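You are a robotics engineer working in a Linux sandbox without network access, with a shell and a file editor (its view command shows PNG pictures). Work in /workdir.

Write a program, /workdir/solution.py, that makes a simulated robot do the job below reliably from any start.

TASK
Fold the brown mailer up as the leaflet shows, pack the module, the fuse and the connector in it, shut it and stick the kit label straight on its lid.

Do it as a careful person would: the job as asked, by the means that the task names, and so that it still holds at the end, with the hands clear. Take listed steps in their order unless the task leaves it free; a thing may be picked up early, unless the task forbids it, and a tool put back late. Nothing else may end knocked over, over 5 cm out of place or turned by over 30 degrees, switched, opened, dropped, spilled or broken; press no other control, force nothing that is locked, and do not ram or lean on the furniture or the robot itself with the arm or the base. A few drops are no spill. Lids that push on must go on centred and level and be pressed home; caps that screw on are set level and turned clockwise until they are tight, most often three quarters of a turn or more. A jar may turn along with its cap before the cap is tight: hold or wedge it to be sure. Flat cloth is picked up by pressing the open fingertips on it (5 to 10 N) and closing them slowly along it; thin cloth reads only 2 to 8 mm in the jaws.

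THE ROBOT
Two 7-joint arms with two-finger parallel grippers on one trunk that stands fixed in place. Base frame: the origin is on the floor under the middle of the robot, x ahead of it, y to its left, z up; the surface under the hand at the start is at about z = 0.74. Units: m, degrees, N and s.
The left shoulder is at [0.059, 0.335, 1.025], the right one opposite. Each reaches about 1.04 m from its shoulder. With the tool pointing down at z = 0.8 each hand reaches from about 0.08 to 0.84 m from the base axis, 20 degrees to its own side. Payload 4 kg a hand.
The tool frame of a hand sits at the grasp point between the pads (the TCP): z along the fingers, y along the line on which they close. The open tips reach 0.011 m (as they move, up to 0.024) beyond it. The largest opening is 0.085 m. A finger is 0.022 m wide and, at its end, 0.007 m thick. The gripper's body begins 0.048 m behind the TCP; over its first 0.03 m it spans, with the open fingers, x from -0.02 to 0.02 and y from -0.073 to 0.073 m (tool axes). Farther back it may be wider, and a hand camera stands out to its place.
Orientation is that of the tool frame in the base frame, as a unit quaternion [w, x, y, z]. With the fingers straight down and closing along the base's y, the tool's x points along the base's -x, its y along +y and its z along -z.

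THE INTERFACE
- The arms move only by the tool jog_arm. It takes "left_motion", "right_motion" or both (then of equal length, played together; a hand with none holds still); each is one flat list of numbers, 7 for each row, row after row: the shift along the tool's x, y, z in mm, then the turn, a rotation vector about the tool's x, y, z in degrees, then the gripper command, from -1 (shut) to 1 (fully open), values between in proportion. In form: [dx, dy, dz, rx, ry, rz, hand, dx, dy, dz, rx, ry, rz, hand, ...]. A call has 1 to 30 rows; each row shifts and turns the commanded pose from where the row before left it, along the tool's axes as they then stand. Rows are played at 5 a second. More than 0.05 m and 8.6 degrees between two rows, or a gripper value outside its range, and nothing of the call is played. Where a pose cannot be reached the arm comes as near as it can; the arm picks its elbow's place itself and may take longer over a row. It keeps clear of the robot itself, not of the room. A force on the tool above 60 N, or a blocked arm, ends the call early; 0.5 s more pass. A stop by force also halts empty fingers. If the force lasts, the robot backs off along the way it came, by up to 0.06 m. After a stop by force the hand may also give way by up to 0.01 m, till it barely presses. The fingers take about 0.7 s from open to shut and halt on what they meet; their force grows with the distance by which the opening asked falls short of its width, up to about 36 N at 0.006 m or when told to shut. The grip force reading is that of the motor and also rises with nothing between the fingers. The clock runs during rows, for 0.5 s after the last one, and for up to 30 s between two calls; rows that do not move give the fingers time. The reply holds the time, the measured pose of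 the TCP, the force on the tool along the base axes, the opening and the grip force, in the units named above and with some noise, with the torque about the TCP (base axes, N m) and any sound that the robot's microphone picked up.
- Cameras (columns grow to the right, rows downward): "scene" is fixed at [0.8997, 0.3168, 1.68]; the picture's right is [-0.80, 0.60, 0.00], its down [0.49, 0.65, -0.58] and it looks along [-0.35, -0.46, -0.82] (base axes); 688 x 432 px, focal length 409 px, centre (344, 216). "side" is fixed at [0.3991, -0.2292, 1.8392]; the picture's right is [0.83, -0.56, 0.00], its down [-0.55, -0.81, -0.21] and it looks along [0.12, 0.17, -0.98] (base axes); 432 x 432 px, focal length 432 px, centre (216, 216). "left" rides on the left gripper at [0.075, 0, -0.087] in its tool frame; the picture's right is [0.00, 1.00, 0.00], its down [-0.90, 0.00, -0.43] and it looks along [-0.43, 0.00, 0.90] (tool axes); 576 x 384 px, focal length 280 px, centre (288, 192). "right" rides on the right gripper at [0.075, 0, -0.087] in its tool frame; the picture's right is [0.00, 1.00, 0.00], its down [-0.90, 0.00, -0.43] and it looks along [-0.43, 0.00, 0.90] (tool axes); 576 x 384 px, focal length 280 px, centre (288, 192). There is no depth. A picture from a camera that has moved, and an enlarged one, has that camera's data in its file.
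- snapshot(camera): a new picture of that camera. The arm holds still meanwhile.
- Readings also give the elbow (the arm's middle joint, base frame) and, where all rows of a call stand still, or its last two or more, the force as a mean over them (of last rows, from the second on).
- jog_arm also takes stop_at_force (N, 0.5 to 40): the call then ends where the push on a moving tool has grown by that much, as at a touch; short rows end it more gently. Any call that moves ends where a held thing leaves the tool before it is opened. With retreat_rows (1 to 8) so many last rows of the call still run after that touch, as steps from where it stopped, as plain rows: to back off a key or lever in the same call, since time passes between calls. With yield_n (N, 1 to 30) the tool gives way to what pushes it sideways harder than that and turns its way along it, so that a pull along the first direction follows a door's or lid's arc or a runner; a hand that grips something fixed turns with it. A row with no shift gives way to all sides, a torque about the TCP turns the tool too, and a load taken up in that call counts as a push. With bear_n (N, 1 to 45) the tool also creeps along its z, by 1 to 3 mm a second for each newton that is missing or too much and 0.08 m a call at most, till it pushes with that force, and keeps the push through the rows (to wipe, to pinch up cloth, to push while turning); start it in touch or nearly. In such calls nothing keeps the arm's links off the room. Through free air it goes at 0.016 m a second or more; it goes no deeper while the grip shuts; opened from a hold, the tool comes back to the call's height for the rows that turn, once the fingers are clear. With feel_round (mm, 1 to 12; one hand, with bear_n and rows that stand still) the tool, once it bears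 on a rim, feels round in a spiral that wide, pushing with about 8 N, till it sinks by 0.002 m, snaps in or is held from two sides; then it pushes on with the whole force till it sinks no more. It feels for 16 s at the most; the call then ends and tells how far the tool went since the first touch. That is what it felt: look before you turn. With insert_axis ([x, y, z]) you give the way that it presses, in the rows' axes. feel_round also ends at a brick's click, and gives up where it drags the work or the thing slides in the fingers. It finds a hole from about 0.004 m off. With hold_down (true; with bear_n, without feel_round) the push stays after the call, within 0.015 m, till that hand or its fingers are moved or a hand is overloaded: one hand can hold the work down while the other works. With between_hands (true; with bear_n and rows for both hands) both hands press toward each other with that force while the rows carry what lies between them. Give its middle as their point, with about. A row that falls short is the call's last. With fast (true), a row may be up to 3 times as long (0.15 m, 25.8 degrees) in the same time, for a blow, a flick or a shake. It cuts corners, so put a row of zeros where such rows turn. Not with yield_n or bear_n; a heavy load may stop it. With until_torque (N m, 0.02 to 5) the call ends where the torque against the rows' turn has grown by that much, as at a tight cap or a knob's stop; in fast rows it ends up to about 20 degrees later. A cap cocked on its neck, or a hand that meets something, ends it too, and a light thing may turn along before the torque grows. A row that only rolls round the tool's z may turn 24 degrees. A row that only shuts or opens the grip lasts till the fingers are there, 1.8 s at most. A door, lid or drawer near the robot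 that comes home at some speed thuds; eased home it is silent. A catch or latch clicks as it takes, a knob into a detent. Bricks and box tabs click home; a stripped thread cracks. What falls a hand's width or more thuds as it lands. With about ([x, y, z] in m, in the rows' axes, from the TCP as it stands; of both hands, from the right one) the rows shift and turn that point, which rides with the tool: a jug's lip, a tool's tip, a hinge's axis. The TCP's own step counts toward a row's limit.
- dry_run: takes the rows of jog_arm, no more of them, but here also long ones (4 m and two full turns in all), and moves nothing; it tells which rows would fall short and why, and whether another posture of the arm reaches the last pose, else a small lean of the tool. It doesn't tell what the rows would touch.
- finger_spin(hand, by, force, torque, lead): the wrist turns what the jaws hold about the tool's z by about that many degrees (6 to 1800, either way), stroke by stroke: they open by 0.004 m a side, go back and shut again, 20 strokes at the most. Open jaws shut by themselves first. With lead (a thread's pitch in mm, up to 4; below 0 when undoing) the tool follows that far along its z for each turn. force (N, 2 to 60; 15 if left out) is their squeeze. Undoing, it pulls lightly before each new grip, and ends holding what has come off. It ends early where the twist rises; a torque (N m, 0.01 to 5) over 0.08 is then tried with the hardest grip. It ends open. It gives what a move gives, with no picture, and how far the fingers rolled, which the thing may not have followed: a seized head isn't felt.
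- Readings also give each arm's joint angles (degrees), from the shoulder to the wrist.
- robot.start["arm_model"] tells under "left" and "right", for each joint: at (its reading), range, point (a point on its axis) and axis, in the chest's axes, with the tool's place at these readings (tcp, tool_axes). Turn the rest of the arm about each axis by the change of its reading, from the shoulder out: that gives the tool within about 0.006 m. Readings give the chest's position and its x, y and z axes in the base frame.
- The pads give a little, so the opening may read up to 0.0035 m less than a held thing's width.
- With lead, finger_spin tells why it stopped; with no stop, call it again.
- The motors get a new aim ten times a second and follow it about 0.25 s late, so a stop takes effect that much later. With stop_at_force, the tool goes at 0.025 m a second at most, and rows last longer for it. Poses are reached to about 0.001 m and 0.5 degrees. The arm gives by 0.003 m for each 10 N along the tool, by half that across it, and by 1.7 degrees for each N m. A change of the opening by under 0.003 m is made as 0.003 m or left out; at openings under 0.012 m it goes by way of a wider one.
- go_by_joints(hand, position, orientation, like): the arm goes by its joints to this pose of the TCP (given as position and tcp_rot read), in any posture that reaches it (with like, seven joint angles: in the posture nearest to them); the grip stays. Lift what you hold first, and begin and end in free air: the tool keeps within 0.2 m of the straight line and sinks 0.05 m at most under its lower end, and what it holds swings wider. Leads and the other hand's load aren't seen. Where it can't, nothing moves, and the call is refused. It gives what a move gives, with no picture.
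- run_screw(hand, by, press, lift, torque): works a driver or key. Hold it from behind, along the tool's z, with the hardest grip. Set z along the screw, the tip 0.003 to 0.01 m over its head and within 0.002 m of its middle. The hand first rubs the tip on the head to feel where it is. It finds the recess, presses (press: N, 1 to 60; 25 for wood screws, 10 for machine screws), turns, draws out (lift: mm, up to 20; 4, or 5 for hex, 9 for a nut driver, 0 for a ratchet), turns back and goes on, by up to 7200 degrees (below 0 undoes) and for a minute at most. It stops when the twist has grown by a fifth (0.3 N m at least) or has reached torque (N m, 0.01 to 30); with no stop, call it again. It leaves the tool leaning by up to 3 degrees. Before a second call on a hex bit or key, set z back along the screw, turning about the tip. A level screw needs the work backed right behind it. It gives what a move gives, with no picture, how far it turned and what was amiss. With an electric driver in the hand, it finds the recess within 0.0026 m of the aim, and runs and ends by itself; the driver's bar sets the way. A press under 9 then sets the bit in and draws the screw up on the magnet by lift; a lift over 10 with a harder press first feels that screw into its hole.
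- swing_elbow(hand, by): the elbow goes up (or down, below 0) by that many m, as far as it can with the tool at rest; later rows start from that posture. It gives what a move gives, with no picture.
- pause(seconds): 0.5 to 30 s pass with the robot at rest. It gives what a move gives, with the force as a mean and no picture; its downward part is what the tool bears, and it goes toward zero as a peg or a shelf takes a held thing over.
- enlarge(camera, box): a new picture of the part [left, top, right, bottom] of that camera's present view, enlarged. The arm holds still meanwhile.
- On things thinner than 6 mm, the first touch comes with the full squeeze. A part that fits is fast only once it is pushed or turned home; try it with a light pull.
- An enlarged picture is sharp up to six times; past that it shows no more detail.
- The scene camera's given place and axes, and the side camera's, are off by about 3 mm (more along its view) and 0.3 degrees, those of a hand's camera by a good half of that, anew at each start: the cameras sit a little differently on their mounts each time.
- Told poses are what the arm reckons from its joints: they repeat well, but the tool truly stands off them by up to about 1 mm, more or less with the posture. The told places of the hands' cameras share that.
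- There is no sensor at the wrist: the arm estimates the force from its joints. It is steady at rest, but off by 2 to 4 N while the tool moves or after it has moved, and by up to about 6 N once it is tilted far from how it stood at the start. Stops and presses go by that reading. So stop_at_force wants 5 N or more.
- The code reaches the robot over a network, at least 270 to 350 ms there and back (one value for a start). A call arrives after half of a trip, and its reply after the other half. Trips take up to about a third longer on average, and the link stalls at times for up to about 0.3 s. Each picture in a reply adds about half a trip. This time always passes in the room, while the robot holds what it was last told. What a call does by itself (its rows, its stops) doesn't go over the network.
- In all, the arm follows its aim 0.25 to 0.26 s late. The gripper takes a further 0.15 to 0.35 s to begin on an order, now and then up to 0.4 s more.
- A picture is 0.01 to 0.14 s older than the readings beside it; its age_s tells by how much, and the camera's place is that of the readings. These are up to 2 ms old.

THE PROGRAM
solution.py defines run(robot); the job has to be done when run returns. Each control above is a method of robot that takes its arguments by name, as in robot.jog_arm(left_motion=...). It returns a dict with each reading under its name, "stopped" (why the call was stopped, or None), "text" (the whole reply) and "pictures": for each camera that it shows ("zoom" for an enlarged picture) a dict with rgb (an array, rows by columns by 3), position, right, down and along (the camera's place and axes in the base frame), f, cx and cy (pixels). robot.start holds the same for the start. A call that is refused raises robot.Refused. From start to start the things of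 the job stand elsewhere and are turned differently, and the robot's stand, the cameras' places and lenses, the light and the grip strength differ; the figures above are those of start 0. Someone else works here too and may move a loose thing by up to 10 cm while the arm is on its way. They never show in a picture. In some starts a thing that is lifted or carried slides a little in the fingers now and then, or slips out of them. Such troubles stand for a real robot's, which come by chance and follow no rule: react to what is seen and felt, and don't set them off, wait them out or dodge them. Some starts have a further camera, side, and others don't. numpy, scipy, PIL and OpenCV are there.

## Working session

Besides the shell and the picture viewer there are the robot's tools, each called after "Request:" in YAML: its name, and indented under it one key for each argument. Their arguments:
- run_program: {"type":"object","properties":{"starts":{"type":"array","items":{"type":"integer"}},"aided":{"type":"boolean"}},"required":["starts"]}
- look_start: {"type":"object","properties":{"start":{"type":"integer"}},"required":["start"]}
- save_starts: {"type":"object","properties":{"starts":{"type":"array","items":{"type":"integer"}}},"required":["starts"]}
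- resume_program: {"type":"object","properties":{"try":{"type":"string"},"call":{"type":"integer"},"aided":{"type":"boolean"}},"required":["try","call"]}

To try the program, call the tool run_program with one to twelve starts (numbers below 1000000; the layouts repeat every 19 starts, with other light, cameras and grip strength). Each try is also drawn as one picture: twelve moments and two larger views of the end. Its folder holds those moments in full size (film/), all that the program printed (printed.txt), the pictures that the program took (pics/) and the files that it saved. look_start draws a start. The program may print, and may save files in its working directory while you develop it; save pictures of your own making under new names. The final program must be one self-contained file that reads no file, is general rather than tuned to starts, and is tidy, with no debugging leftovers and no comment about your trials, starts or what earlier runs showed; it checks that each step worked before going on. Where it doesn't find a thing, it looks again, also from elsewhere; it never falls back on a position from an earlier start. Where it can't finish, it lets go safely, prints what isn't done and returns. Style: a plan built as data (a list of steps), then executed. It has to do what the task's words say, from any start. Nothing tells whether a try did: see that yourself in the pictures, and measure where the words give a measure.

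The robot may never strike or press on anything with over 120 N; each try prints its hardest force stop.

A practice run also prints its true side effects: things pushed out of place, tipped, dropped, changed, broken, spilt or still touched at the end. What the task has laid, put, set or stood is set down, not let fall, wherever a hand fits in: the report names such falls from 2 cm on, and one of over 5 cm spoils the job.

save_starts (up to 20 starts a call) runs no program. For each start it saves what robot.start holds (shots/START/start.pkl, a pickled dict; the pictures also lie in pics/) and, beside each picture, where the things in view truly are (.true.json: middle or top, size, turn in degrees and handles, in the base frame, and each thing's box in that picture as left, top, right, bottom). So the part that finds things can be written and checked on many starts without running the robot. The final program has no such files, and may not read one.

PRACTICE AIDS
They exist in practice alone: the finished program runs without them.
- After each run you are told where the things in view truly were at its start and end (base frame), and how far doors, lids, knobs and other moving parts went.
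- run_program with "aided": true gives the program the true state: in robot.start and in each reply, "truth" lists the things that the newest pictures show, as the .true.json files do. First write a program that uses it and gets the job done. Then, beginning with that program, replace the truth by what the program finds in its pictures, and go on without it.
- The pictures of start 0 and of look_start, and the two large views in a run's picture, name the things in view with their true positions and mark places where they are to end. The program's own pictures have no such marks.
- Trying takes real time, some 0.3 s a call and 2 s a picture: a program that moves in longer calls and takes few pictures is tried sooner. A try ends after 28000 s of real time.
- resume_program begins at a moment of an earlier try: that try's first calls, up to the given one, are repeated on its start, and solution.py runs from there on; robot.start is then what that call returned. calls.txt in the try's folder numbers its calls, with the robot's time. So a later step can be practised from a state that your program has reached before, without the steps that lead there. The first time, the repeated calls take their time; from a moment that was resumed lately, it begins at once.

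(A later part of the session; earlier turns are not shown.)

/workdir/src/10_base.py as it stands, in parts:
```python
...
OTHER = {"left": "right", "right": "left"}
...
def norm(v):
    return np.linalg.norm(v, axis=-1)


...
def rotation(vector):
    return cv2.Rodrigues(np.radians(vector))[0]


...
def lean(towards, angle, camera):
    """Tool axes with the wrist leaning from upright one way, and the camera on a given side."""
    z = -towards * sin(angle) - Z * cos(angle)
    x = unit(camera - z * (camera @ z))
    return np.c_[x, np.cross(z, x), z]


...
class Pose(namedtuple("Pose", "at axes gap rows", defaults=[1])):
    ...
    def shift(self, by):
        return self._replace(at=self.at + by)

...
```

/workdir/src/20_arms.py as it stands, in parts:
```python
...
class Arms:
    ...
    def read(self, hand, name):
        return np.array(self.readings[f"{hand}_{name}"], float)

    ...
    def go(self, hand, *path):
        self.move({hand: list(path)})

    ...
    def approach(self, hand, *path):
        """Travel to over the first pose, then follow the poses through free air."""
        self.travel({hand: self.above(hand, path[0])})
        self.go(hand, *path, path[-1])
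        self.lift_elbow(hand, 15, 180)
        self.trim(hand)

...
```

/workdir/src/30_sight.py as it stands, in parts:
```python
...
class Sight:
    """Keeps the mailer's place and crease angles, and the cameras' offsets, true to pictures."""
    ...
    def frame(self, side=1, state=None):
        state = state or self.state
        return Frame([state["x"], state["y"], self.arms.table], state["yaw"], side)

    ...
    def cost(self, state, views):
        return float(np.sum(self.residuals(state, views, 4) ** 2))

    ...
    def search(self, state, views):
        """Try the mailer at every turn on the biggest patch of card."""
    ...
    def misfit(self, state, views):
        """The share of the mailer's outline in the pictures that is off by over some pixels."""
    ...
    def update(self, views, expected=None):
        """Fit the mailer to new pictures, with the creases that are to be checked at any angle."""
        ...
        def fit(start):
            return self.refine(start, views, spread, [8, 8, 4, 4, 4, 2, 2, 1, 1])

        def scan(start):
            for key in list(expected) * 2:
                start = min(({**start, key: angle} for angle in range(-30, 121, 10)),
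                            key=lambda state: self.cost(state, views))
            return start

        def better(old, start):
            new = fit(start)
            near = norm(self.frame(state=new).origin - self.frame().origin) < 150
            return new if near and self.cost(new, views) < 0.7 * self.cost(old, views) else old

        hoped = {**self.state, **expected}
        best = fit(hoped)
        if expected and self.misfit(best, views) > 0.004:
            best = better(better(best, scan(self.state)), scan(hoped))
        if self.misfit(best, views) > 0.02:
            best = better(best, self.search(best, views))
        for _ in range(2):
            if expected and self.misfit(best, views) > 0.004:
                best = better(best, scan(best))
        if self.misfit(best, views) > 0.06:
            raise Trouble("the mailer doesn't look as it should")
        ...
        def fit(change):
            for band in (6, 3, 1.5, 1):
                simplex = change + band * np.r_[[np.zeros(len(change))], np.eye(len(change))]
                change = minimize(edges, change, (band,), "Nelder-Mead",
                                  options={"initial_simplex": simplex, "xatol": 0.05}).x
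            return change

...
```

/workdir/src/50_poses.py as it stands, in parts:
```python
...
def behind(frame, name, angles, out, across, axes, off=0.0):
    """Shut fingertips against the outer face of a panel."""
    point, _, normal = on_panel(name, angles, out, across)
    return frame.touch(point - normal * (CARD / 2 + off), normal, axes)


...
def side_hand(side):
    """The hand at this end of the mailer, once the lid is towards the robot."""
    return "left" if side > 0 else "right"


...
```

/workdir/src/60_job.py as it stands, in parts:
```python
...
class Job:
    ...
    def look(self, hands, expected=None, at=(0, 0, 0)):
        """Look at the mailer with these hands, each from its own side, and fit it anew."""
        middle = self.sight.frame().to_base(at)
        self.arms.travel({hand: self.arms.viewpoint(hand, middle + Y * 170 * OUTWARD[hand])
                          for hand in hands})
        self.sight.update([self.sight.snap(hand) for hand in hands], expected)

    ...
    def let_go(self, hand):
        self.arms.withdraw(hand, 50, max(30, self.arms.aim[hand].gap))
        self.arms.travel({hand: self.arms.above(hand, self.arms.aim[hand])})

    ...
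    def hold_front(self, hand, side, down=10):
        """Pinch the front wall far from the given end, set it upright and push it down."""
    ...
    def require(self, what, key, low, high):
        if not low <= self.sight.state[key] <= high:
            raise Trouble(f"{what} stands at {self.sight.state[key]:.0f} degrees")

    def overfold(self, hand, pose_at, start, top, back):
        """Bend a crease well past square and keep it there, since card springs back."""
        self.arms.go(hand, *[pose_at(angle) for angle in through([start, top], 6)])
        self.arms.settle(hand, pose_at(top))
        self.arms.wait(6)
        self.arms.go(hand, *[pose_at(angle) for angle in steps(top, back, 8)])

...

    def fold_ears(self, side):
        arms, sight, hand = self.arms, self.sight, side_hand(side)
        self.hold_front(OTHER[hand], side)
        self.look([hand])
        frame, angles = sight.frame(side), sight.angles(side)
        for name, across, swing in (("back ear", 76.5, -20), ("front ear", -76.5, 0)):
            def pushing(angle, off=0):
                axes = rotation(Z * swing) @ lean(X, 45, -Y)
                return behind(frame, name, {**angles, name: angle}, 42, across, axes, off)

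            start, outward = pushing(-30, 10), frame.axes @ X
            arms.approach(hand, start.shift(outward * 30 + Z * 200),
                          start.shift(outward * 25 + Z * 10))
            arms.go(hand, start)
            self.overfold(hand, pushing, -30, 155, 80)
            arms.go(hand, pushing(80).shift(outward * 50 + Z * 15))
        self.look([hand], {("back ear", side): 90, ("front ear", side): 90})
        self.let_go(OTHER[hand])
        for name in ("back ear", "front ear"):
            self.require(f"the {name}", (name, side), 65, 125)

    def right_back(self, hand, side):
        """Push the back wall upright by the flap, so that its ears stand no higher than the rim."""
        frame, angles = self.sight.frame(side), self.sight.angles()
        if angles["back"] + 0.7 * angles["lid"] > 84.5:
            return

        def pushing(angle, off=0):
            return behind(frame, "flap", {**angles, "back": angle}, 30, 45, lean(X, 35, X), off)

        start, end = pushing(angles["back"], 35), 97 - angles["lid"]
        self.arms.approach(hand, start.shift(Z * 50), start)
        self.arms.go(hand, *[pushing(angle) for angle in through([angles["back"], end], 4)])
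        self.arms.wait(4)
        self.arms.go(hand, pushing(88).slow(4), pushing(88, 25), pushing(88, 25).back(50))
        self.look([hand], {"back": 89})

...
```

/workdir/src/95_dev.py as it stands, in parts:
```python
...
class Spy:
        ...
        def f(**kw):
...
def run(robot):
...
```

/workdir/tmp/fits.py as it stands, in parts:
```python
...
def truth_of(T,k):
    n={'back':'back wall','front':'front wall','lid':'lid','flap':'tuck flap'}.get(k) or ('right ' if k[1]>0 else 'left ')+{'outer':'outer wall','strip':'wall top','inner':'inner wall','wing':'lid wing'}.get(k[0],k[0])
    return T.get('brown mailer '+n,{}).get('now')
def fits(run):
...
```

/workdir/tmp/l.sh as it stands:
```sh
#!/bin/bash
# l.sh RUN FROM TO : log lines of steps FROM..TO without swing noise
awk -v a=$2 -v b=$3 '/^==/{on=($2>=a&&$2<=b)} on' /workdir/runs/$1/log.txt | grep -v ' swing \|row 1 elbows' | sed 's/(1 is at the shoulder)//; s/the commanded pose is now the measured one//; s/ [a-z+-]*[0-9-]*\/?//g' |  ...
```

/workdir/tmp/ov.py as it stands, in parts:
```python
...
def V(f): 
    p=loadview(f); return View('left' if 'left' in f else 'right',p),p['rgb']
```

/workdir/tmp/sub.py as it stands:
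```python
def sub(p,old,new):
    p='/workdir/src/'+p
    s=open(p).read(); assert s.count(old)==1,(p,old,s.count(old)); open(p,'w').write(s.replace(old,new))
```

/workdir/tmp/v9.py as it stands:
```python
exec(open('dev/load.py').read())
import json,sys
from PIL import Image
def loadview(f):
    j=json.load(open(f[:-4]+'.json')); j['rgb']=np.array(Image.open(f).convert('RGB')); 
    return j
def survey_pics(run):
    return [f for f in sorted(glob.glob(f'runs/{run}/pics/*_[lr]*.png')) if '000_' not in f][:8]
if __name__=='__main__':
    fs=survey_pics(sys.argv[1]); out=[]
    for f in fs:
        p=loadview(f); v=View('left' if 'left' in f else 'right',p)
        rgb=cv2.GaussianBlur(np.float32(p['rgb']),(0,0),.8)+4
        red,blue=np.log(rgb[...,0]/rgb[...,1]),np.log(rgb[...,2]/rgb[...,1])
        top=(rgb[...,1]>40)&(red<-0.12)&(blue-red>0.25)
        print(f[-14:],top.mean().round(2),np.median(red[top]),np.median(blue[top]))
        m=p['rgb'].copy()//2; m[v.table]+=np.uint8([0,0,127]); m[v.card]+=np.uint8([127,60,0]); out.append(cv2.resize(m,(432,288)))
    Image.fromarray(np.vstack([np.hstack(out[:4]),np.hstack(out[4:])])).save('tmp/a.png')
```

```bash
cd /workdir; cat src/40_room.py src/50_poses.py src/95_dev.py; cat tmp/gain.py tmp/fits.py tmp/endcheck.py tmp/sub.py build.sh
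```

```text
# ---------------------------------------------------------------- room on the table

LEVEL = 20   # the step between the heights at which the room is mapped
STAND = 165  # the robot's stand is as high as the table, up to this x


def hull(pose):
    """Points on the outside of a hand at this pose."""
    tip, half = tip_reach(pose.gap), pose.gap / 2
    slices = [(-11, 11, half + 8, tip), (-13, 13, half + 31, tip - 49),
              (-20, 20, 61 + half / 3, -70), (-53, 100, 22, -88), (-46, 78, 47, -145),
              (-50, 50, 50, -230), (-55, 55, 55, -310)]
    points = [(x, y, z) for low, high, wide, z in slices
              for x in (low, high) for y in (-wide, wide)]
    return pose.at + np.array(points) @ pose.axes.T


def skin(creases):
    """Points all over the mailer's edges, in its own frame."""
    edges = [np.linspace(piece[::2], np.roll(piece[::2], 1, 0), 3) for piece in pieces(creases)]
    points = np.vstack([edge.reshape(-1, 3) for edge in edges])
    return points[np.unique(np.round(points / 15), axis=0, return_index=True)[1]]


def taken_up(creases, stances):
    """Points all over the mailer and the hands in these stances, in the mailer's frame."""
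    return np.vstack([skin(creases)] + [hull(pose) for _, pose in stances])


class Room:
    """A map of what stands on the table, apart from the mailer and the parts."""

    def __init__(self, arms, sight, views, label):
        self.arms, self.sight = arms, sight
        self.points = points = level_grid(arms.table)
        free = sum(view.sample(sight.ground(view), points, sight.state) for view in views) > 0.5
        free |= points[..., 0] < sight.edge + 15
        for part in sight.parts.values():
            free |= (abs(part.from_base(points)[..., :2]) < [60, 45]).all(-1)
        x, y, _ = np.moveaxis(label.from_base(points), -1, 0)
        feeder = (abs(x) < 62) & (y > -37) & (y < 110)
        free |= ndimage.binary_dilation(feeder, iterations=6)
        # A thing is taken to be the taller, the farther in from the bare table it lies.
        height = np.minimum(2.8 * CELL * ndimage.distance_transform_edt(opened(~free, 3)), 280)
        height[feeder] = FEEDER + 4
        height[points[..., 0] < STAND] = 1
        self.distance = np.array([CELL * (ndimage.distance_transform_edt(height <= z)
                                          - ndimage.distance_transform_edt(height > z))
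                                  for z in range(0, 280, LEVEL)] + [np.full(height.shape, 999)])

    def clearance(self, points):
        """The level distance from each point to the nearest thing that is as high."""
        cells = np.round((points[..., :2] - CORNER) / CELL).astype(int)
        level = ((points[..., 2] - self.arms.table) // LEVEL).astype(int)
        index = np.ravel_multi_index((level, cells[..., 0], cells[..., 1]), self.distance.shape,
                                     mode="clip")
        return self.distance.take(index)

    def crowds(self, points, place, reach=58):
        """Whether any low one of the points comes within reach of a part at this place."""
        near = norm(points[..., :2] - place[..., :2]) < reach
        return (near & (points[..., 2] < self.arms.table + 32)).any(-1)

    def hindrance(self, centres, yaw, shape, stances):
        """How bad each place is for the mailer at this turn, with hands in these stances."""
        turn = rotation(Z * yaw)
        points = centres[..., None, :] + shape @ turn.T
        cost = (np.maximum(0, 28 - self.clearance(points).min(-1)) / 4) ** 2
        floor = centres[..., 0] - 91 * abs(cos(yaw)) - 57 * abs(sin(yaw))
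        cost += (np.maximum(0, self.sight.edge + 45 - floor) / 10) ** 2
        lying = (shape @ turn.T)[shape[:, 2] < 10, 0].min()
        cost += np.maximum(0, self.sight.edge - centres[..., 0] - lying) / 40
        for hand, pose in stances:
            slack = self.arms.slack(hand, centres + turn @ pose.at, turn @ pose.axes)
            cost += (np.maximum(0, 14 - slack) / 4) ** 2
        low = points[..., shape[:, 2] < 32, :]
        cost += 0.5 * sum(self.crowds(low, part.origin) for part in self.sight.parts.values())
        return cost + (centres[..., 1] / 120) ** 2

    def plan_slide(self, start, turn, creases, grips, stances):
        """The cheapest way to slide the mailer through a turn to a place fit for the stances.

        Gives its cost, the mailer's frames on the way, and all the points that it takes up.
        """
        centres = start.origin + np.concatenate(np.mgrid[-240:241:10, -300:301:10, 0:1], -1)
        moving, working = taken_up(creases, grips), taken_up(creases, stances)
        yaws = through([start.yaw, start.yaw + turn], 3)
        costs = [0.1 * self.hindrance(centres, yaw, moving, grips) for yaw in yaws]
        stages = [0] * 12 + list(range(len(yaws))) + [len(yaws) - 1] * 20
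        moves = [(i, j) for i in (0, -1, 1) for j in (0, -1, 1)]
        total, choices = np.where(norm(centres - start.origin) < 1, 0, np.inf), []
        for stage in stages:
            options = np.array([ndimage.shift(np.minimum(total, 1e9), move, order=0, cval=1e9)
                                + 0.04 * np.hypot(*move) for move in moves])
            choices.append(options.argmin(0))
            total = options.min(0) + costs[stage] * (1 if 0 < stage < len(yaws) - 1 else 0.2)
        total += self.hindrance(centres, yaws[-1], working, stances)
        cell, way = np.unravel_index(total.argmin(), total.shape), []
        for stage, choice in zip(stages[::-1], choices[::-1]):
            way.insert(0, [*centres[cell], yaws[stage]])
            cell = tuple(np.subtract(cell, moves[choice[cell]]))
        way = np.array([[*start.origin, start.yaw]] + way)
        way = way[np.r_[True, norm(np.diff(way, axis=0)) > 0]]
        way = ndimage.uniform_filter1d(np.pad(way, ((1, 1), (0, 0)), "edge"), 3, 0, mode="nearest")
        frames = [Frame(place[:3], place[3]) for place in way]
        taken = [frame.to_base(moving) for frame in frames] + [frames[-1].to_base(working)]
        return total.min(), frames, np.vstack(taken)

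    def parking(self, name, taken, hand):
        """The nearest bare place for a part that is out of the way and within reach."""
        places, parts = self.points[::2, ::2].reshape(-1, 3), self.sight.parts
        low = taken[taken[:, 2] < self.arms.table + 32]
        away, _ = KDTree(low[:, :2]).query(places[:, :2])
        for other in set(parts) - {name}:
            away = np.minimum(away, norm(places - parts[other].origin) - 25)
        space = np.minimum.reduce([away - 75, self.clearance(places + Z) - 55,
                                   self.clearance(places + Z * 120) - 120,
                                   places[:, 0] - self.sight.edge - 55])
        slack = np.minimum(*(self.arms.slack(hand, places + Z * z, lean(X, 0, X))
                             for z in (30, HIGH)))
        cost = (norm(places - parts[name].origin) + 30 * np.maximum(0, -space)
                + 50 * np.maximum(0, 10 - slack))
        if space[cost.argmin()] < -15:
            raise Trouble(f"there is no room to put the {name} aside")
        return places[cost.argmin()]


# ---------------------------------------------------------------- the hands' poses on the mailer

OWN = Frame([0, 0, 0], 0)  # gives poses in the mailer's own frame
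BACK, FRONT, SIDE = ("back", "lid", "flap"), ("front",), ("outer", "strip", "inner")
LENGTH = {"front": 57.1, "flap": 50.1, "inner": 54.8}
GRASP = 6  # how far over its bottom the fingertips take a part


def carried(pose, frame):
    """A pose of the mailer's own frame, with the mailer at this frame."""
    return Pose(frame.to_base(pose.at), frame.axes @ pose.axes, pose.gap)


def in_notch(frame, corner, camera, play=1.0):
    """Shut fingers bearing on the table, between an ear and a side wall."""
    place = np.r_[np.multiply(corner, [145.3 + play, 68.5 + play]), -3]
    return frame.tip(place, lean(X, 0, camera * Y))


def on_floor(frame, x, y, towards, tilt, camera):
    """Shut fingers that hold the floor down."""
    return frame.touch(np.array([x, y, CARD]), -Z, lean(towards, tilt, camera))


def on_front(frame, wall=90, gap=0.0):
    """Fingers astride the front wall, near the end opposite the frame's x."""
    point, _, _ = on_panel("front", {"front": wall}, 24, -55)
    return frame.tip(point, lean(-Y, 90 - wall, -X), gap)


def behind(frame, name, angles, out, across, axes, off=0.0):
    """Shut fingertips against the outer face of a panel."""
    point, _, normal = on_panel(name, angles, out, across)
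    return frame.touch(point - normal * (CARD / 2 + off), normal, axes)


class Fork:
    """An open hand that works the free edge of a row of panels with its outer finger."""

    def __init__(self, frame, names, across):
        self.frame, self.names, self.across = frame, names, across
        self.outward = PANELS[names[0]].outward
        self.camera, self.gap = (-Y, 40) if names == SIDE else (-X, 50)

    def edge(self, angles):
        name = self.names[-1]
        point, _, normal = on_panel(name, dict(zip(self.names, angles)), LENGTH[name], self.across)
        return point - normal * CARD / 2

    def at(self, point, tilt):
        return self.frame.tip(point, lean(self.outward, tilt, self.camera), self.gap, self.outward)

    def beside(self, off, height, tilt):
        """Off the edge of the flat panels."""
        return self.at(self.edge([]) + self.outward * off + Z * height, tilt)

    def rubbing(self, angles, push):
        """Pushing on the edge itself, which then rises with the pad."""
        slope = sum(angles)
        inward = self.outward * cos(slope) * push + Z * (1 + 0.4 * max(push, 0) * sin(slope))
        return self.at(self.edge(angles) - inward, 7)

    def under(self, *key):
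        """Reaching under the edge; the key holds the creases' angles, a depth and a tilt."""
        *angles, depth, tilt = key
        slope = max(sum(angles), 90 - tilt)
        point = self.edge(angles) - depth * (self.outward * cos(slope) + Z * sin(slope))
        return self.at(np.maximum(point, [-np.inf, -np.inf, 4.5]), tilt)

    def sweep(self, *keys):
        return [self.under(*key) for key in through(keys, 4)]


def astride(frame, outer, strip, inner, out, tilt, gap=None, off=0.0):
    """One finger on the inner wall's outer face, the other just outside the outer wall."""
    point, _, normal = on_panel("inner", dict(zip(SIDE, (outer, strip, inner))), out, -6)
    point = point - normal * (CARD / 2 + off)
    return frame.tip(point, lean(X, tilt, -Y), gap or (92.8 - point[0]) / cos(tilt), -X)


def on_flap(frame, angles, out, slant, gap=0.0):
    """Fingers astride the flap, reaching down it at a slant as far as out from its crease."""
    point, along, _ = on_panel("flap", angles, out, 25 - slant / 2)
    return frame.tip(point, lean(along * cos(slant) + X * sin(slant), 90, X), gap)


def outside(name, lid, flap, out):
    """A point on the outer face of the lid or the flap, with the back wall upright."""
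    point, _, normal = on_panel(name, {"back": 90, "lid": lid, "flap": flap}, out)
    return point - normal * CARD / 2, normal


def hooking(frame, lid, flap, out, tilt, off=0.0):
    """The front finger of an open hand on the flap, drawing the lid over by it."""
    point, normal = outside("flap", lid, flap, out)
    thickness = 6.3 * max(0, -normal @ (Y * cos(tilt) + Z * sin(tilt)))
    return frame.tip(point - normal * (off + thickness), lean(-Y, tilt, X), 50, -Y)


def spanning(frame, lid, flap, out, short):
    """One finger on the flap and one on the lid, which sets the angle between the two."""
    front, _ = outside("flap", lid, flap, out)
    span = outside("lid", lid, flap, 109.7 - short)[0] - front
    return frame.tip(front, lean(-Y, heading(span[1:]), X), norm(span), -Y)


def on_lid(frame, lid, tilt, gap):
    """The rear finger of an open hand on the lid."""
    return frame.tip(outside("lid", lid, 0, 76.7)[0], lean(-Y, tilt, X), gap, Y)


def flat_hands(side):
    """The hand at the lid's end and the one at the front's, with the blank laid sideways."""
    return ("right", "left")[::side]


def side_hand(side):
    """The hand at this end of the mailer, once the lid is towards the robot."""
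    return "left" if side > 0 else "right"


def wall_stances(side):
    """The poses that take up most room and reach in raising the back and the front wall."""
    frame, (lid_hand, front_hand) = Frame([0, 0, 0], 0, side), flat_hands(side)
    return [(front_hand, on_floor(frame, 0, -32, -Y, 50, -X)),
            (lid_hand, Fork(frame, BACK, 0).beside(8, 4.5, 38)),
            (lid_hand, Fork(frame, BACK, 0).under(8, 20, 2, 22, 45)),
            (lid_hand, on_floor(frame, 60, 13, X, 20, -Y)),
            (front_hand, Fork(frame, FRONT, -28).beside(8, 4.5, 38)),
            (lid_hand, on_front(frame).shift(Z * 30))]


def tray_stances():
    """The poses that take up most room and reach in all the work after that."""
    stances = [("left", spanning(OWN, 72, 109, 26, 33)), ("left", spanning(OWN, 56, 114, 33, 36)),
               ("left", on_flap(OWN, {"back": 89, "lid": -15, "flap": 72}, 14, 35)),
               ("right", OWN.tip(np.array([-60, 25, 70]), lean(-X, 65, -Y), 14))]
    for side in (1, -1):
        frame = Frame([0, 0, 0], 0, side)
        stances += [(side_hand(side), pose) for pose in (
            Fork(frame, SIDE, -6).beside(12, 5, 45), frame.tip(Z * 260, lean(X, 0, -Y)),
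            frame.tip(np.array([150, -88, 30]), lean(X, 45, -Y)))]
    return stances


def on_part(part, tilt, gap=0.0):
    """Fingers round a part's long sides, leaning along it."""
    return part.tip(Z * (GRASP + 11 * abs(sin(tilt))), lean(X, tilt, X), gap)


def at_corner(label, swing, tilt, gap=0.0, back=0.0, finger=None):
    """Nearly level fingers at a free corner of the label, or drawn back from it."""
    way = rotation(Z * swing) @ X
    axes = lean(way, tilt, np.cross(Z, way))
    return label.tip(GRIP + way * back, axes, gap, finger)


def peeling(label, hand, swing, tilt):
    """A hand's poses on the way in to the label, round its corner, and on the way up with it."""
    frame = Frame(label.origin, label.yaw, -OUTWARD[hand])
    way_in = [at_corner(frame, swing, angle, 24, back).shift(Z * up)
              for angle, back, up in ((35, 80, 120), (55, 80, 30), (tilt, 50, 0))]
    shut = at_corner(frame, swing, tilt)
    way_up = [shut.shift(frame.axes @ [0, -back, up]).slow(4)
              for back, up in ((2, 5), (5, 15), (10, 60), (10, 120))]
    return way_in, [at_corner(frame, swing, tilt, 24), shut], way_up


def dabbing(label, x, y):
    """Shut fingertips on the label."""
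    return label.touch(np.array([x, y, 0]), -Z, lean(-X, 20, -X))


def nudged(label, x, y, yaw):
    """The label's frame, shifted and turned at its GRIP."""
    grip = label.to_base(GRIP + [x, y, 0])
    return Frame(grip, label.yaw + label.side * yaw, label.side).shifted(-GRIP)



TR=lambda *a,**k:None
import pickle, time, traceback, os, glob
class Spy:
    def __init__(s,r):
        s.r=r; s.Refused=r.Refused; s.n=0; s.T={}; s.f=open('log.txt','w'); s.start=r.start; s.t=0; s.note(r.start); s.fresh={}
    def note(s,r):
        s.fresh={t['name']:t for t in r.get('truth',[]) or []}; s.T.update(s.fresh); s.t=r.get('time_s',s.t)
    def log(s,*a): print(*a,file=s.f,flush=True)
    def __getattr__(s,k):
        def f(**kw):
            r=getattr(s.r,k)(**kw); s.n+=1
            if k in('snapshot','enlarge'): s.note(r)
            else:
                s.t=r.get('time_s',s.t)
                if r.get('stopped'): s.log(f'  #{s.n} STOP',r['stopped'][:110])
                if 'left_elbow' in r:
                    L={}
                    for h in HANDS:
                        q=Rotation.from_quat(np.roll(r[h+'_tcp_rot'],-1)).as_matrix(); p=1000*np.array(r[h+'_position']); w=p-308*q[:,2]; e=1000*np.array(r[h+'_elbow'])
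                        L[h]=np.vstack([np.linspace(e,w,12),np.linspace(w,p-110*q[:,2],8)])
                        d=norm(np.maximum(0,np.c_[L[h][:,0]-90,abs(L[h][:,1])-150,L[h][:,2]-1150])).min()
                        if d<90: s.log(f'  #{s.n} NEAR trunk',h,round(d),e.round().tolist(),w.round().tolist())
                    d=norm(L['left'][:,None]-L['right'][None]).min()
                    if d<135: s.log(f'  #{s.n} NEAR arms',round(d))
                if r.get('heard'): s.log(f'  #{s.n} heard',r['heard'])
                if k=='swing_elbow': s.log(f'  #{s.n} swing',kw['hand'],np.round(100*np.array(r[kw['hand']+'_elbow'])).astype(int).tolist())
                for key in r:
                    if 'out of reach' in key: s.log(f'  #{s.n}',key[:11],r[key],'elbows',r['left_elbow'],r['right_elbow'],'at',r['left_position'],r['right_position'])
            return r
        return f
def short(k): return k[0].upper() if k in('back','lid','front') else 'T' if k=='flap' else ''.join(w[0] for w in k[0].split())+'+-'[k[1]<0]
def truth_of(T,k):
    n={'back':'back wall','front':'front wall','lid':'lid','flap':'tuck flap'}.get(k) or ('right ' if k[1]>0 else 'left ')+{'outer':'outer wall','strip':'wall top','inner':'inner wall','wing':'lid wing'}.get(k[0],k[0])
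    return T.get('brown mailer '+n,{}).get('now')
def run(robot):
    spy=Spy(robot); first=0
    if 'arm_model' not in robot.start or robot.start.get('time_s',0)>1 or RESUME:
        st=pickle.load(open('/workdir/shots/0/start.pkl','rb')); spy.start={**st,**robot.pause(seconds=0.5)}
    job=Job(spy); arms=job.arms
    if RESUME:
        d=pickle.load(open('/workdir/runs/'+RESUME,'rb')); first=d['i']; spy.n=d['n']+1
        job.sight.state,job.sight.loose=d['state'],d['loose']; job.sight.parts={k:Frame(*v) for k,v in d['parts'].items()}
        job.label=Frame(*d['label']); job.side=d['side']; arms.aim={h:Pose(*p) if norm(p[0]-arms.measured(h).at)<15 else arms.measured(h) for h,p in d['aim'].items()}; job.__dict__.update(d['more'])
        job.room=Room.__new__(Room); job.room.__dict__.update(arms=arms,sight=job.sight,points=level_grid(740),distance=d['distance'].astype(float)); job.sight.edge=d['edge']
    def save(i):
        if job.room is None: return
        S=job.sight; pickle.dump(dict(i=i,n=spy.n,state=S.state,loose=S.loose,parts={k:(v.origin,v.yaw) for k,v in S.parts.items()},label=(job.label.origin,job.label.yaw),side=job.side,aim={h:tuple(p) for h,p in arms.aim.items()},edge=job.sight.edge,distance=job.room.distance.astype(np.int16),more={k:v for k,v in job.__dict__.items() if k not in('arms','sight','room','label','side')}),open(f'state{i}.pkl','wb'))
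    upd=Sight.update; pend={}
    snap0=Sight.snap
    def snap(self,h):
        v=snap0(self,h); pend.update(spy.fresh); return v
    def update(self,views,expected=None):
        before=dict(self.state); loose=list(self.loose); t=time.time()
        try: upd(self,views,expected)
        finally:
            s=self.state; m=pend.get('brown mailer'); f=lambda v:'?' if v is None else f'{v:.0f}'
            pickle.dump((before,loose,expected,s,dict(pend)),open(f'fit{spy.n}.pkl','wb'))
            e='' if not m else f"err {s['x']-1000*m['centre'][0]:.1f} {s['y']-1000*m['centre'][1]:.1f} {wrap(s['yaw']-m['yaw']):.1f}"+(f" TILT {m['tilt']}" if m['tilt'] else '')
            spy.log(f"  #{spy.n} {''.join(v.hand[0] for v in views)} ({s['x']:.0f},{s['y']:.0f},{s['yaw']:.0f}) {e} mis {1000*self.misfit(s,views):.0f}",*[f"{short(k)}{f(s.get(k))}/{f(truth_of(pend,k))}" for k in sorted({*self.loose,*(expected or {})},key=str)]); pend.clear()
    Sight.update=update; Sight.snap=snap
    fl0=Sight.fit_label
    def fl(self,*a):
        c=fl0(self,*a); spy.log(f'  #{spy.n} label fit',np.round(c,1).tolist()); return c
    Sight.fit_label=fl
    pk0=Job.pick
    def pk(self,name):
        r=pk0(self,name); spy.log(f'  #{spy.n} picked',name,r,self.sight.parts[name].origin[:2].round().tolist(),round(self.arms.gap(r[0]),1)); return r
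    Job.pick=pk
    def lg(tag,h): spy.log(f'  #{spy.n} {tag} {h} lag',np.round(arms.lag(h),1).tolist(),'F',np.round(arms.read(h,'force')).tolist(),'gap',round(arms.gap(h),1))
    job.lg=lg; job.log=spy.log
    def tr(tag,*keys,cam=None):
        T={}
        for c in (cam or ('scene',)):
            r=spy.snapshot(camera=c); T.update(spy.fresh)
        m=T.get('brown mailer'); f=lambda v:'?' if v is None else f'{v:.0f}'
        spy.log(f'  #{spy.n} {tag}',*[f'{short(k)}{f(truth_of(T,k))}' for k in keys],m and (np.round(1000*np.array(m['centre'][:2])).tolist(),round(m['yaw']),m['tilt']),*[f"{h[0]}F{np.round(job.sight.frame().axes.T@arms.read(h,'force')).astype(int).tolist()}e{np.round(job.sight.frame().axes.T@arms.lag(h)).astype(int).tolist()}g{arms.gap(h):.1f}".replace(' ','') for h in HANDS])
    global TR; TR=tr
    if 'EXP' in globals(): return EXP(job)
    for i,(text,action,*args) in enumerate(PLAN):
        if i<first or i>LAST: continue
        job.__dict__.pop('lg'); job.__dict__.pop('log'); save(i); job.lg=lg; job.log=spy.log
        spy.log(f'== {i} {text} #{spy.n} t={spy.t:.0f}',*[np.round(100*arms.read(h,'elbow')).astype(int).tolist() for h in HANDS])
        for attempt in range(TRIES):
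            try: action(job,*args); break
            except Trouble as e:
                spy.log(f'  #{spy.n} TROUBLE',e,[f.name for f in traceback.extract_tb(e.__traceback__)][1:]); print(i,'trouble:',e)
                if attempt==TRIES-1: return
                job.recover(False)
        if i==0: spy.log('  parts',{k:v.origin[:2].round().tolist() for k,v in job.sight.parts.items()},'edge',job.sight.edge)
    job.__dict__.pop('lg'); job.__dict__.pop('log'); save(LAST+1); spy.log(f'== end #{spy.n} t={spy.t:.0f}')
exec(open('/workdir/tmp/fits.py').read())
from multiprocessing import Pool
cv2.setNumThreads(1)
def one(a):
    run,(step,n,pics,(before,loose,exp,s,T))=a
    vs=[V(f)[0] for f in pics]; S=Sight(A); c0=S.cost(s,vs); out=[]
    for key in exp:
        c,ang=min((S.cost({**s,key:a},vs),a) for a in range(-70,121,10))
        worst=S.cost({**s,key:before.get(key,0)},vs)
        out.append((run[-11:],step,n,short(key),round(s[key]),truth_of(T,key),ang,round(c0-c,1),round(worst-c0,1)))
    return out
if __name__=='__main__':
    jobs=[(r,f) for r in sorted(glob.glob('runs/085_start*')+glob.glob('runs/079_start*')) for f in fits(r) if f[3][2]]
    with Pool(2) as p: R=sum(p.map(one,jobs,4),[])
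    pickle.dump(R,open('tmp/gain.pkl','wb'))
    for r in R:
        if r[7]>2: print(r)
    from collections import defaultdict
    G=defaultdict(list)
    for r in R: G[r[1],r[3]].append(r)
    for k in sorted(G): 
        e=[r[4]-r[5] for r in G[k] if r[5] is not None]
        print(k,len(G[k]),'signal min/med',np.percentile([r[8] for r in G[k]],[0,50]).round(1),'err',np.percentile(e,[0,50,100]).round() if e else '')
exec(open('/workdir/tmp/ov.py').read())
import re
def short(k): return k[0].upper() if k in('back','lid','front') else 'T' if k=='flap' else ''.join(w[0] for w in k[0].split())+'+-'[k[1]<0]
def truth_of(T,k):
    n={'back':'back wall','front':'front wall','lid':'lid','flap':'tuck flap'}.get(k) or ('right ' if k[1]>0 else 'left ')+{'outer':'outer wall','strip':'wall top','inner':'inner wall','wing':'lid wing'}.get(k[0],k[0])
    return T.get('brown mailer '+n,{}).get('now')
def fits(run):
    snaps=[int(l.split()[0]) for l in open(f'{run}/calls.txt') if 'snapshot' in l]
    pics=sorted([f for f in glob.glob(f'{run}/pics/*_[lr]*.png') if '/000_' not in f],key=lambda f:int(f.split('/')[-1].split('_')[0]))
    assert len(snaps)==len(pics),(run,len(snaps),len(pics))
    step=None
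    for l in open(f'{run}/log.txt'):
        if m:=re.match(r'== (\d+)',l): step=int(m[1])
        if m:=re.match(r'  #(\d+) ([lr]{1,2}) \(',l):
            n=int(m[1]); i=snaps.index(n)+1
            yield step,n,pics[i-len(m[2]):i],pickle.load(open(f'{run}/fit{n}.pkl','rb'))
import pickle,glob,re,sys,numpy as np
for run in sorted(glob.glob(f'/workdir/runs/{sys.argv[1]}_start*')):
    T={}
    for n in sorted(int(re.findall(r'fit(\d+)',f)[0]) for f in glob.glob(run+'/fit*.pkl')):
        T.update(pickle.load(open(f'{run}/fit{n}.pkl','rb'))[4])
    cr={k[13:]:v['now'] for k,v in T.items() if 'now' in v and k.startswith('brown')}
    bad={k:round(v) for k,v in cr.items() if abs(v-90)>6.5}
    m=T['brown mailer']; l=T['kit label']; d=1000*(np.array(l['centre'])-m['centre'])
    log=open(run+'/log.txt').read()
    print(run[-11:],len(cr),'bad',bad,'label',d.round().tolist(),round((l['yaw']-m['yaw'])%360-180,1),'clicks',log.count('click'),'troubles',re.findall(r'TROUBLE (.*?) \[',log),'stops',[s for s in re.findall(r'STOP (.*)',log) if 'left the tool' not in s],'short',log.count('short by'),'trunk',log.count('NEAR trunk'),'end' if '== end' in log else 'UNFINISHED')
def sub(p,old,new):
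    p='/workdir/src/'+p
    s=open(p).read(); assert s.count(old)==1,(p,old,s.count(old)); open(p,'w').write(s.replace(old,new))
#!/bin/bash
# usage: build.sh LAST TRIES [RESUME [EXPFILE]]
cd /workdir; cat src/[1-8]*.py src/95_dev.py $4 > solution.py; echo "LAST=$1; TRIES=$2; RESUME='$3'" >> solution.py; python3 -c "
import ast;ast.parse(open('solution.py').read())"; python3 -m pyflakes solution.py 2>/dev/null | grep -v 'imported but\|multiple imports'
```

```bash
cd /workdir; sed -i "s/+glob.glob('runs\/079_start\*')//" tmp/gain.py; python3 - <<'E'
p='/workdir/tmp/fits.py'; s=open(p).read()
s=s.replace("n=int(m[1]); i=snaps.index(n)+1","n=int(m[1])\n            if n not in snaps: continue\n            i=snaps.index(n)+1")
open(p,'w').write(s)
E
cat tmp/ov.py; time python3 tmp/gain.py
```

```text
exec(open('tmp/v9.py').read().split("if __name__")[0])
def overlay(S,state,v,rgb):
    (d,drawn),=S.compare(state,[v],1)
    m=rgb.copy(); m[cv2.morphologyEx(np.uint8(drawn>127),cv2.MORPH_GRADIENT,disc(3))>0]=(255,0,0)
    k=np.dstack([v.brown*255,v.other*120,v.table*160]).astype(np.uint8)
    return np.hstack([m,k])
class A: 
    table=740.
def V(f): 
    p=loadview(f); return View('left' if 'left' in f else 'right',p),p['rgb']
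('085_start35', 3, 68, 'B', 58, 54.9, 60, 2.1, 1594.7)
('085_start35', 6, 158, 'fe+', 90, -37.3, -40, 6.6, -4.2)
(3, 'B') 24 signal min/med [  0.6 675.6] err [-1.  1.  5.]
(4, 'F') 12 signal min/med [1.7 6.9] err [0. 2. 3.]
(6, 'be+') 12 signal min/med [ 9.4 41.4] err 
(6, 'fe+') 12 signal min/med [-4.2  7. ] err [ -2.  -1. 127.]
(7, 'be-') 12 signal min/med [ 9.  42.4] err [-2. -2. -2.]
(7, 'fe-') 12 signal min/med [4.6 6.8] err [-2. -1.  1.]
(8, 'B') 12 signal min/med [ 73.2 114.8] err [1. 2. 3.]
(8, 'i-') 12 signal min/med [0.4 1.1] err 
(8, 'o-') 12 signal min/med [208.5 223. ] err 
(9, 'B') 12 signal min/med [ 1.9 17.3] err [1. 2. 3.]
(9, 'i+') 12 signal min/med [2.3 4. ] err 
(9, 'o+') 12 signal min/med [188.3 200.2] err 
(10, 'B') 12 signal min/med [ 2.  31.8] err [0. 2. 4.]
(10, 'i+') 24 signal min/med [0. 0.] err [4. 4. 4.]
(10, 'o+') 24 signal min/med [-0.2 -0.1] err 
(11, 'i-') 24 signal min/med [-0.1  0. ] err 
(11, 'o-') 24 signal min/med [-0.4  0. ] err 
(15, 'w+') 12 signal min/med [ 74.7 165.3] err [-1.  1.  2.]
(16, 'w-') 12 signal min/med [ 98.6 167.6] err [0. 1. 2.]
(17, 'T') 12 signal min/med [ 0. -0.] err [-4. -1.  2.]
(18, 'L') 24 signal min/med [-3.  54.2] err [0. 2. 2.]
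(18, 'T') 24 signal min/med [  0.  229.2] err [-3. -0.  5.]
real	0m12.430s
user	0m22.799s
sys	0m1.146s
```

```bash
cd /workdir; python3 - <<'E'
exec(open('tmp/sub.py').read())
sub('30_sight.py','''range(-30, 121, 10)''','''range(-70, 121, 10)''')
sub('30_sight.py','''        def better(old, start):
            new = fit(start)
            near = norm(self.frame(state=new).origin - self.frame().origin) < 150
            return new if near and self.cost(new, views) < 0.7 * self.cost(old, views) else old

        hoped = {**self.state, **expected}
        best = fit(hoped)
        if expected and self.misfit(best, views) > 0.004:
            best = better(better(best, scan(self.state)), scan(hoped))
        if self.misfit(best, views) > 0.02:
            best = better(best, self.search(best, views))
        for _ in range(2):
            if expected and self.misfit(best, views) > 0.004:
                best = better(best, scan(best))
''','''        def better(old, start, share=0.95):
            new = fit(start)
            near = norm(self.frame(state=new).origin - self.frame().origin) < 150
            clearly = self.cost(new, views) < share * self.cost(old, views) - 4
            return new if near and clearly else old

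        hoped = {**self.state, **expected}
        best = fit(hoped)
        if expected and self.misfit(best, views) > 0.004:
            best = better(better(best, scan(self.state)), scan(hoped))
        if self.misfit(best, views) > 0.02:
            best = better(best, self.search(best, views), 0.7)
        for _ in range(2 if expected else 0):
            best = better(best, scan(best))
''')
E
cat tmp/refit.py; cat tmp/v9.py | head -20; ls runs | tail -40 | tr '\n' ' '
```

```text
exec(open('/workdir/tmp/ov.py').read())
def refit(run,n,pics,exp=None,mod={}):
    before,loose,e,s,T=pickle.load(open(f'runs/{run}/fit{n}.pkl','rb'))
    vs=[V(f)[0] for f in pics]; S=Sight(A); S.state={**before,**mod}; S.loose=loose; t=time.time()
    try: S.update(vs,exp or e); r='ok'
    except Trouble as x: r=x
    print(r,{k:round(float(S.state[k])) for k in ['x','y','yaw',*(exp or e)]},round(1000*S.misfit(S.state,vs)),round(time.time()-t,1),'s')
exec(open('dev/load.py').read())
import json,sys
from PIL import Image
def loadview(f):
    j=json.load(open(f[:-4]+'.json')); j['rgb']=np.array(Image.open(f).convert('RGB')); 
    return j
def survey_pics(run):
    return [f for f in sorted(glob.glob(f'runs/{run}/pics/*_[lr]*.png')) if '000_' not in f][:8]
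if __name__=='__main__':
    fs=survey_pics(sys.argv[1]); out=[]
    for f in fs:
        p=loadview(f); v=View('left' if 'left' in f else 'right',p)
        rgb=cv2.GaussianBlur(np.float32(p['rgb']),(0,0),.8)+4
        red,blue=np.log(rgb[...,0]/rgb[...,1]),np.log(rgb[...,2]/rgb[...,1])
        top=(rgb[...,1]>40)&(red<-0.12)&(blue-red>0.25)
        print(f[-14:],top.mean().round(2),np.median(red[top]),np.median(blue[top]))
        m=p['rgb'].copy()//2; m[v.table]+=np.uint8([0,0,127]); m[v.card]+=np.uint8([127,60,0]); out.append(cv2.resize(m,(432,288)))
    Image.fromarray(np.vstack([np.hstack(out[:4]),np.hstack(out[4:])])).save('tmp/a.png')
077_start1 077_start10 077_start11 077_start16 077_start17 077_start18 077_start2 077_start3 077_start4 077_start7 077_start8 077_start9 078_start16 079_start13 079_start14 079_start15 079_start16 079_start19 079_start22 079_start24 079_start25 079_start31 079_start9 080_start16 081_start16 082_start16 083_start16 084_start16 085_start20 085_start21 085_start23 085_start26 085_start27 085_start28 085_start29 085_start30 085_start34 085_start35 085_start37 085_start41 
```

```bash
cd /workdir; python3 - <<'E'
s=open('src/60_job.py').read()
a=s.index('    def fold_ears(self, side):'); b=s.index('    def right_back(')
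new='''    def fold_ears(self, side):
        self.hold_front(OTHER[side_hand(side)], side)
        self.fold_ear("back ear", side, 76.5, -20, -30, 0)
        self.fold_ear("front ear", side, -76.5, 0, -48, 130)
        self.let_go(OTHER[side_hand(side)])

    def fold_ear(self, name, side, across, swing, start, viewpoint):
        """Push an ear round, starting from behind wherever it has sprung to."""
        arms, sight, hand, ear = self.arms, self.sight, side_hand(side), (name, side)
        self.look([hand], {ear: sight.state[ear]}, (0, viewpoint, 0))
        if sight.state[ear] > 70:
            return
        frame, angles = sight.frame(side), sight.angles(side)

        def pushing(angle, off=0):
            axes = rotation(Z * swing) @ lean(X, 45, -Y)
            return behind(frame, name, {**angles, name: angle}, 42, across, axes, off)

        start, outward = min(start, angles[name] - 10), frame.axes @ X
        arms.approach(hand, pushing(start, 10).shift(outward * 30 + Z * 200),
                      pushing(start, 10).shift(outward * 25 + Z * 10))
        arms.go(hand, pushing(start, 10))
        self.overfold(hand, pushing, start, 155, 80)
        arms.go(hand, pushing(80).shift(outward * 50 + Z * 15))
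        self.look([hand], {ear: 90}, (0, viewpoint, 0))
        self.require(f"the {name}", ear, 70, 125)

'''
open('src/60_job.py','w').write(s[:a]+new+s[b:])
E
cat > tmp/reall.py <<'E'
exec(open('/workdir/tmp/fits.py').read())
from multiprocessing import Pool
import sys
cv2.setNumThreads(1)
def one(a):
    run,(step,n,pics,(before,loose,exp,s,T))=a
    vs=[V(f)[0] for f in pics]; S=Sight(A); S.state=dict(before); S.loose=loose; t=time.time()
    try: S.update(vs,exp)
    except Trouble as e: return [(run,step,n,str(e))]
    return [(run[-11:],step,n,k,round(s[k]),round(S.state[k]),truth_of(T,k) if k not in('x','y','yaw') else None) for k in ['x','y','yaw',*exp] if abs(s[k]-S.state[k])>3]
if __name__=='__main__':
    jobs=[]
    for r in sorted(sum((glob.glob(f'runs/{p}_start*') for p in sys.argv[1:]),[])):
        try: jobs+=[(r,f) for f in fits(r) if f[3][2]]
        except AssertionError as e: print(e)
    t=time.time()
    with Pool(2) as p: R=sum(p.map(one,jobs,4),[])
    print(len(jobs),time.time()-t)
    for r in R: print(r)
E
./build.sh 20 3; python3 tmp/reall.py 085 079
```

```text
392 324.5709345340729
('079_start15', 7, 201, ('back ear', -1), 96, 92, None)
```

```bash
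cd /workdir; ./build.sh 7 3 085_start35/state6.pkl; tmp/l.sh 085_start35 6 7
```

```text
== 6 fold in the first two ears #126 t=351 [16, 28, 143] [23, -34, 141]
  #129 r (459,39,450) err 3.4 1.3 -0.1 mis 3 B81/82
  #135 l (460,38,449) err 0.7 -1.1 -0.7 mis 6 B81/82
  #158 l (461,39,450) err -0.1 -0.2 -0.4 mis 7 fe+90/-37 B76/76
== 7 fold in the other two ears #160 t=449 [17, 27, 143] [28, -23, 137]
  #164 l (461,38,450) err 1.0 -0.8 -0.0 mis 2 B75/76
  #170 r (463,39,450) err 1.4 1.5 0.4 mis 3 B75/76
  #192 r (465,39,450) err 1.8 0.6 0.2 mis 0 fe-90/92 B76/76
```

Request:
resume_program:
  try: "085_start35"
  call: 126
  aided: true

```text
start 35: the program ran to its end; ended at 557 s after 77 calls; force stops 0; side effects: none; picture: runs/086_start35/film.png
truly, at the start (base frame, m): brown mailer middle [0.354, 0.113, 0.741], turned -107.0 degrees; module middle [0.381, 0.503, 0.749], turned 46.0 degrees; brown mailer inside top [0.358, 0.112, 0.743], turned -107.0 degrees; fuse middle [0.305, 0.359, 0.75], turned 29.0 degrees; connector middle [0.51, 0.33, 0.751], turned 156.0 degrees; kit label middle [0.28, -0.229, 0.815], turned -113.0 degrees; brown mailer right back ear middle [0.401, -0.019, 0.741], turned to 0.0 degrees (shut 90.0, open 0.0); brown mailer right outer wall middle [0.318, -0.001, 0.741], turned to -0.0 degrees (shut 90.0, open 0.0); brown mailer right wall top middle [0.308, -0.032, 0.741], turned to 0.0 degrees (shut 90.0, open 0.0); brown mailer back wall middle [0.436, 0.088, 0.741], turned to -0.0 degrees (shut 90.0, open 0.0); brown mailer right inner wall middle [0.299, -0.062, 0.741], turned to 0.0 degrees (shut 90.0, open 0.0); brown mailer right lid wing middle [0.486, -0.034, 0.741], turned to 0.0 degrees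 (shut 90.0, open 0.0); brown mailer right front ear middle [0.24, 0.032, 0.741], turned to -0.0 degrees (shut 90.0, open 0.0); brown mailer lid middle [0.516, 0.063, 0.741], turned to -0.0 degrees (shut 90.0, open 0.0); brown mailer front wall middle [0.273, 0.139, 0.741], turned to 0.0 degrees (shut 90.0, open 0.0); brown mailer left back ear middle [0.468, 0.195, 0.741], turned to 0.0 degrees (shut 90.0, open 0.0)
truly, at the end (base frame, m): brown mailer middle [0.466, 0.038, 0.741], turned 90.0 degrees; module middle [0.381, 0.503, 0.749], turned 46.0 degrees; brown mailer inside top [0.462, 0.038, 0.743], turned 90.0 degrees; fuse middle [0.305, 0.359, 0.75], turned 29.0 degrees; connector middle [0.53, 0.34, 0.751], turned 155.0 degrees; kit label middle [0.28, -0.229, 0.815], turned -113.0 degrees; brown mailer left lid wing middle [0.38, -0.063, 0.851], turned to 0.2 degrees (shut 90.0, open 0.0); brown mailer tuck flap middle [0.356, 0.038, 0.927], turned to 1.1 degrees (shut 90.0, open 0.0); brown mailer right lid wing middle [0.379, 0.139, 0.851], turned to 1.0 degrees (shut 90.0, open 0.0); brown mailer lid middle [0.38, 0.038, 0.85], turned to -4.1 degrees (shut 90.0, open 0.0); brown mailer right front ear middle [0.497, 0.126, 0.769], turned to 91.1 degrees (shut 90.0, open 0.0); brown mailer front wall middle [0.523, 0.039, 0.77], turned to 89.7 degrees (shut 90.0, open 0.0); brown mailer right back ear middle [0.427, 0.125, 0.774], turned to 91.0 degrees (shut 90.0, open 0.0); label feeder middle [0.324, -0.248, 0.777], turned -113.0 degrees; brown mailer left back ear middle [0.428, -0.048, 0.774], turned to 93.5 degrees (shut 90.0, open 0.0); brown mailer back wall middle [0.403, 0.038, 0.77], turned to 76.7 degrees (shut 90.0, open 0.0)
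truly, parts that move: brown mailer right back ear turns from 90 (shut) to 0 (open) degrees: 0 at the start, -38.4 to 155.6 on the way, 91 at the end; brown mailer right outer wall turns from 90 (shut) to 0 (open) degrees: -0 at the start, -0 to 0.5 on the way, 0.4 at the end; brown mailer right wall top turns from 90 (shut) to 0 (open) degrees: 0 at the start, 0 to 0.1 on the way, -0 at the end; brown mailer back wall turns from 90 (shut) to 0 (open) degrees: -0 at the start, -0 to 149.3 on the way, 76.7 at the end; brown mailer right inner wall turns from 90 (shut) to 0 (open) degrees: 0 at the start, 0 to 0 on the way, -0 at the end; brown mailer right lid wing turns from 90 (shut) to 0 (open) degrees: 0 at the start, 0 to 1.2 on the way, 1 at the end; brown mailer right front ear turns from 90 (shut) to 0 (open) degrees: -0 at the start, -63.7 to 153.6 on the way, 91.1 at the end; brown mailer lid turns from 90 (shut) to 0 (open) degrees: -0 at the start, -21.3 to 28.5 on the way, -4.1 at the end
```

```bash
cd /workdir; cat runs/086_start35/log.txt; cat tmp/ears.py; python3 tmp/ears.py 085
```

```text
== 6 fold in the first two ears #127 t=352 [16, 28, 143] [23, -34, 141]
  #130 r (459,39,450) err 3.1 1.2 -0.1 mis 3 B81/82
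  #136 l (460,38,450) err 0.6 -1.4 -0.3 mis 5 be+-19/? B81/82
  #148 l (462,38,450) err 0.7 -0.5 -0.2 mis 2 be+90/? B75/75
  #150 l (460,38,450) err -0.8 0.3 0.1 mis 0 fe+-25/-34 B75/75
  #152 swing left [25, 27, 139]
  #152 left hand o row 1 elbows [0.254, 0.2697, 1.3941] [0.3482, -0.1869, 1.297] at [0.5627, 0.2866, 1.0296] [0.5178, -0.0139, 0.7864]
  #163 l (460,38,450) err -1.0 0.1 0.0 mis 0 fe+90/91 B75/75
== 7 fold in the other two ears #165 t=456 [6, 34, 145] [28, -22, 137]
  #168 l (462,37,450) err 0.8 -0.8 0.2 mis 0 B75/75
  #174 r (465,38,451) err 2.4 1.4 -0.2 mis 3 be--19/? B75/75
  #186 r (467,40,451) err 2.3 1.7 0.6 mis 2 be-90/? B76/76
  #188 r (466,38,450) err 1.1 0.5 0.3 mis 0 fe--25/-34 B76/76
  #200 r (466,38,450) err 1.0 0.1 0.3 mis 0 fe-90/92 B76/76
  #203 swing left [24, 22, 139]
  #203 left hand o row 1 elbows [0.2351, 0.2219, 1.392] [0.141, -0.359, 1.4371] at [0.5186, 0.0916, 1.0308] [0.3358, -0.1309, 1.0301]
== end #203 t=557
import pickle,glob,re,sys,numpy as np
for run in sorted(glob.glob(f'/workdir/runs/{sys.argv[1]}_start*')):
    log=open(run+'/log.txt').read()
    steps={int(m[1]):int(m[2]) for m in re.finditer(r'== (\d+) .*?#(\d+)',log)}
    if 6 not in steps: continue
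    T={}
    for n in sorted(int(re.findall(r'fit(\d+)',f)[0]) for f in glob.glob(run+'/fit*.pkl')):
        if n<=steps[6]+10: T.update(pickle.load(open(f'{run}/fit{n}.pkl','rb'))[4])
    side=pickle.load(open(run+'/state6.pkl','rb'))['side']
    print(run[-11:],side,[round(T['brown mailer '+k]['now']) for k in ('right front ear','left front ear','right back ear','left back ear','front wall','back wall')],end=' | ')
085_start20 -1 [-24, -24, -19, -19, 90, 81] | 085_start21 -1 [-18, -18, -18, -18, 90, 81] | 085_start23 -1 [-25, -25, -20, -20, 90, 82] | 085_start26 -1 [-23, -23, -21, -21, 90, 82] | 085_start27 -1 [-25, -25, -21, -21, 90, 82] | 085_start28 1 [-31, -31, -18, -18, 90, 81] | 085_start29 1 [-28, -28, -15, -15, 89, 80] | 085_start30 -1 [-31, -31, -18, -18, 90, 81] | 085_start34 -1 [-34, -34, -18, -18, 88, 82] | 085_start35 -1 [-34, -34, -19, -19, 90, 82] | 085_start37 1 [-32, -32, -17, -17, 90, 82] | 085_start41 1 [-28, -28, -18, -18, 90, 82] | 
```

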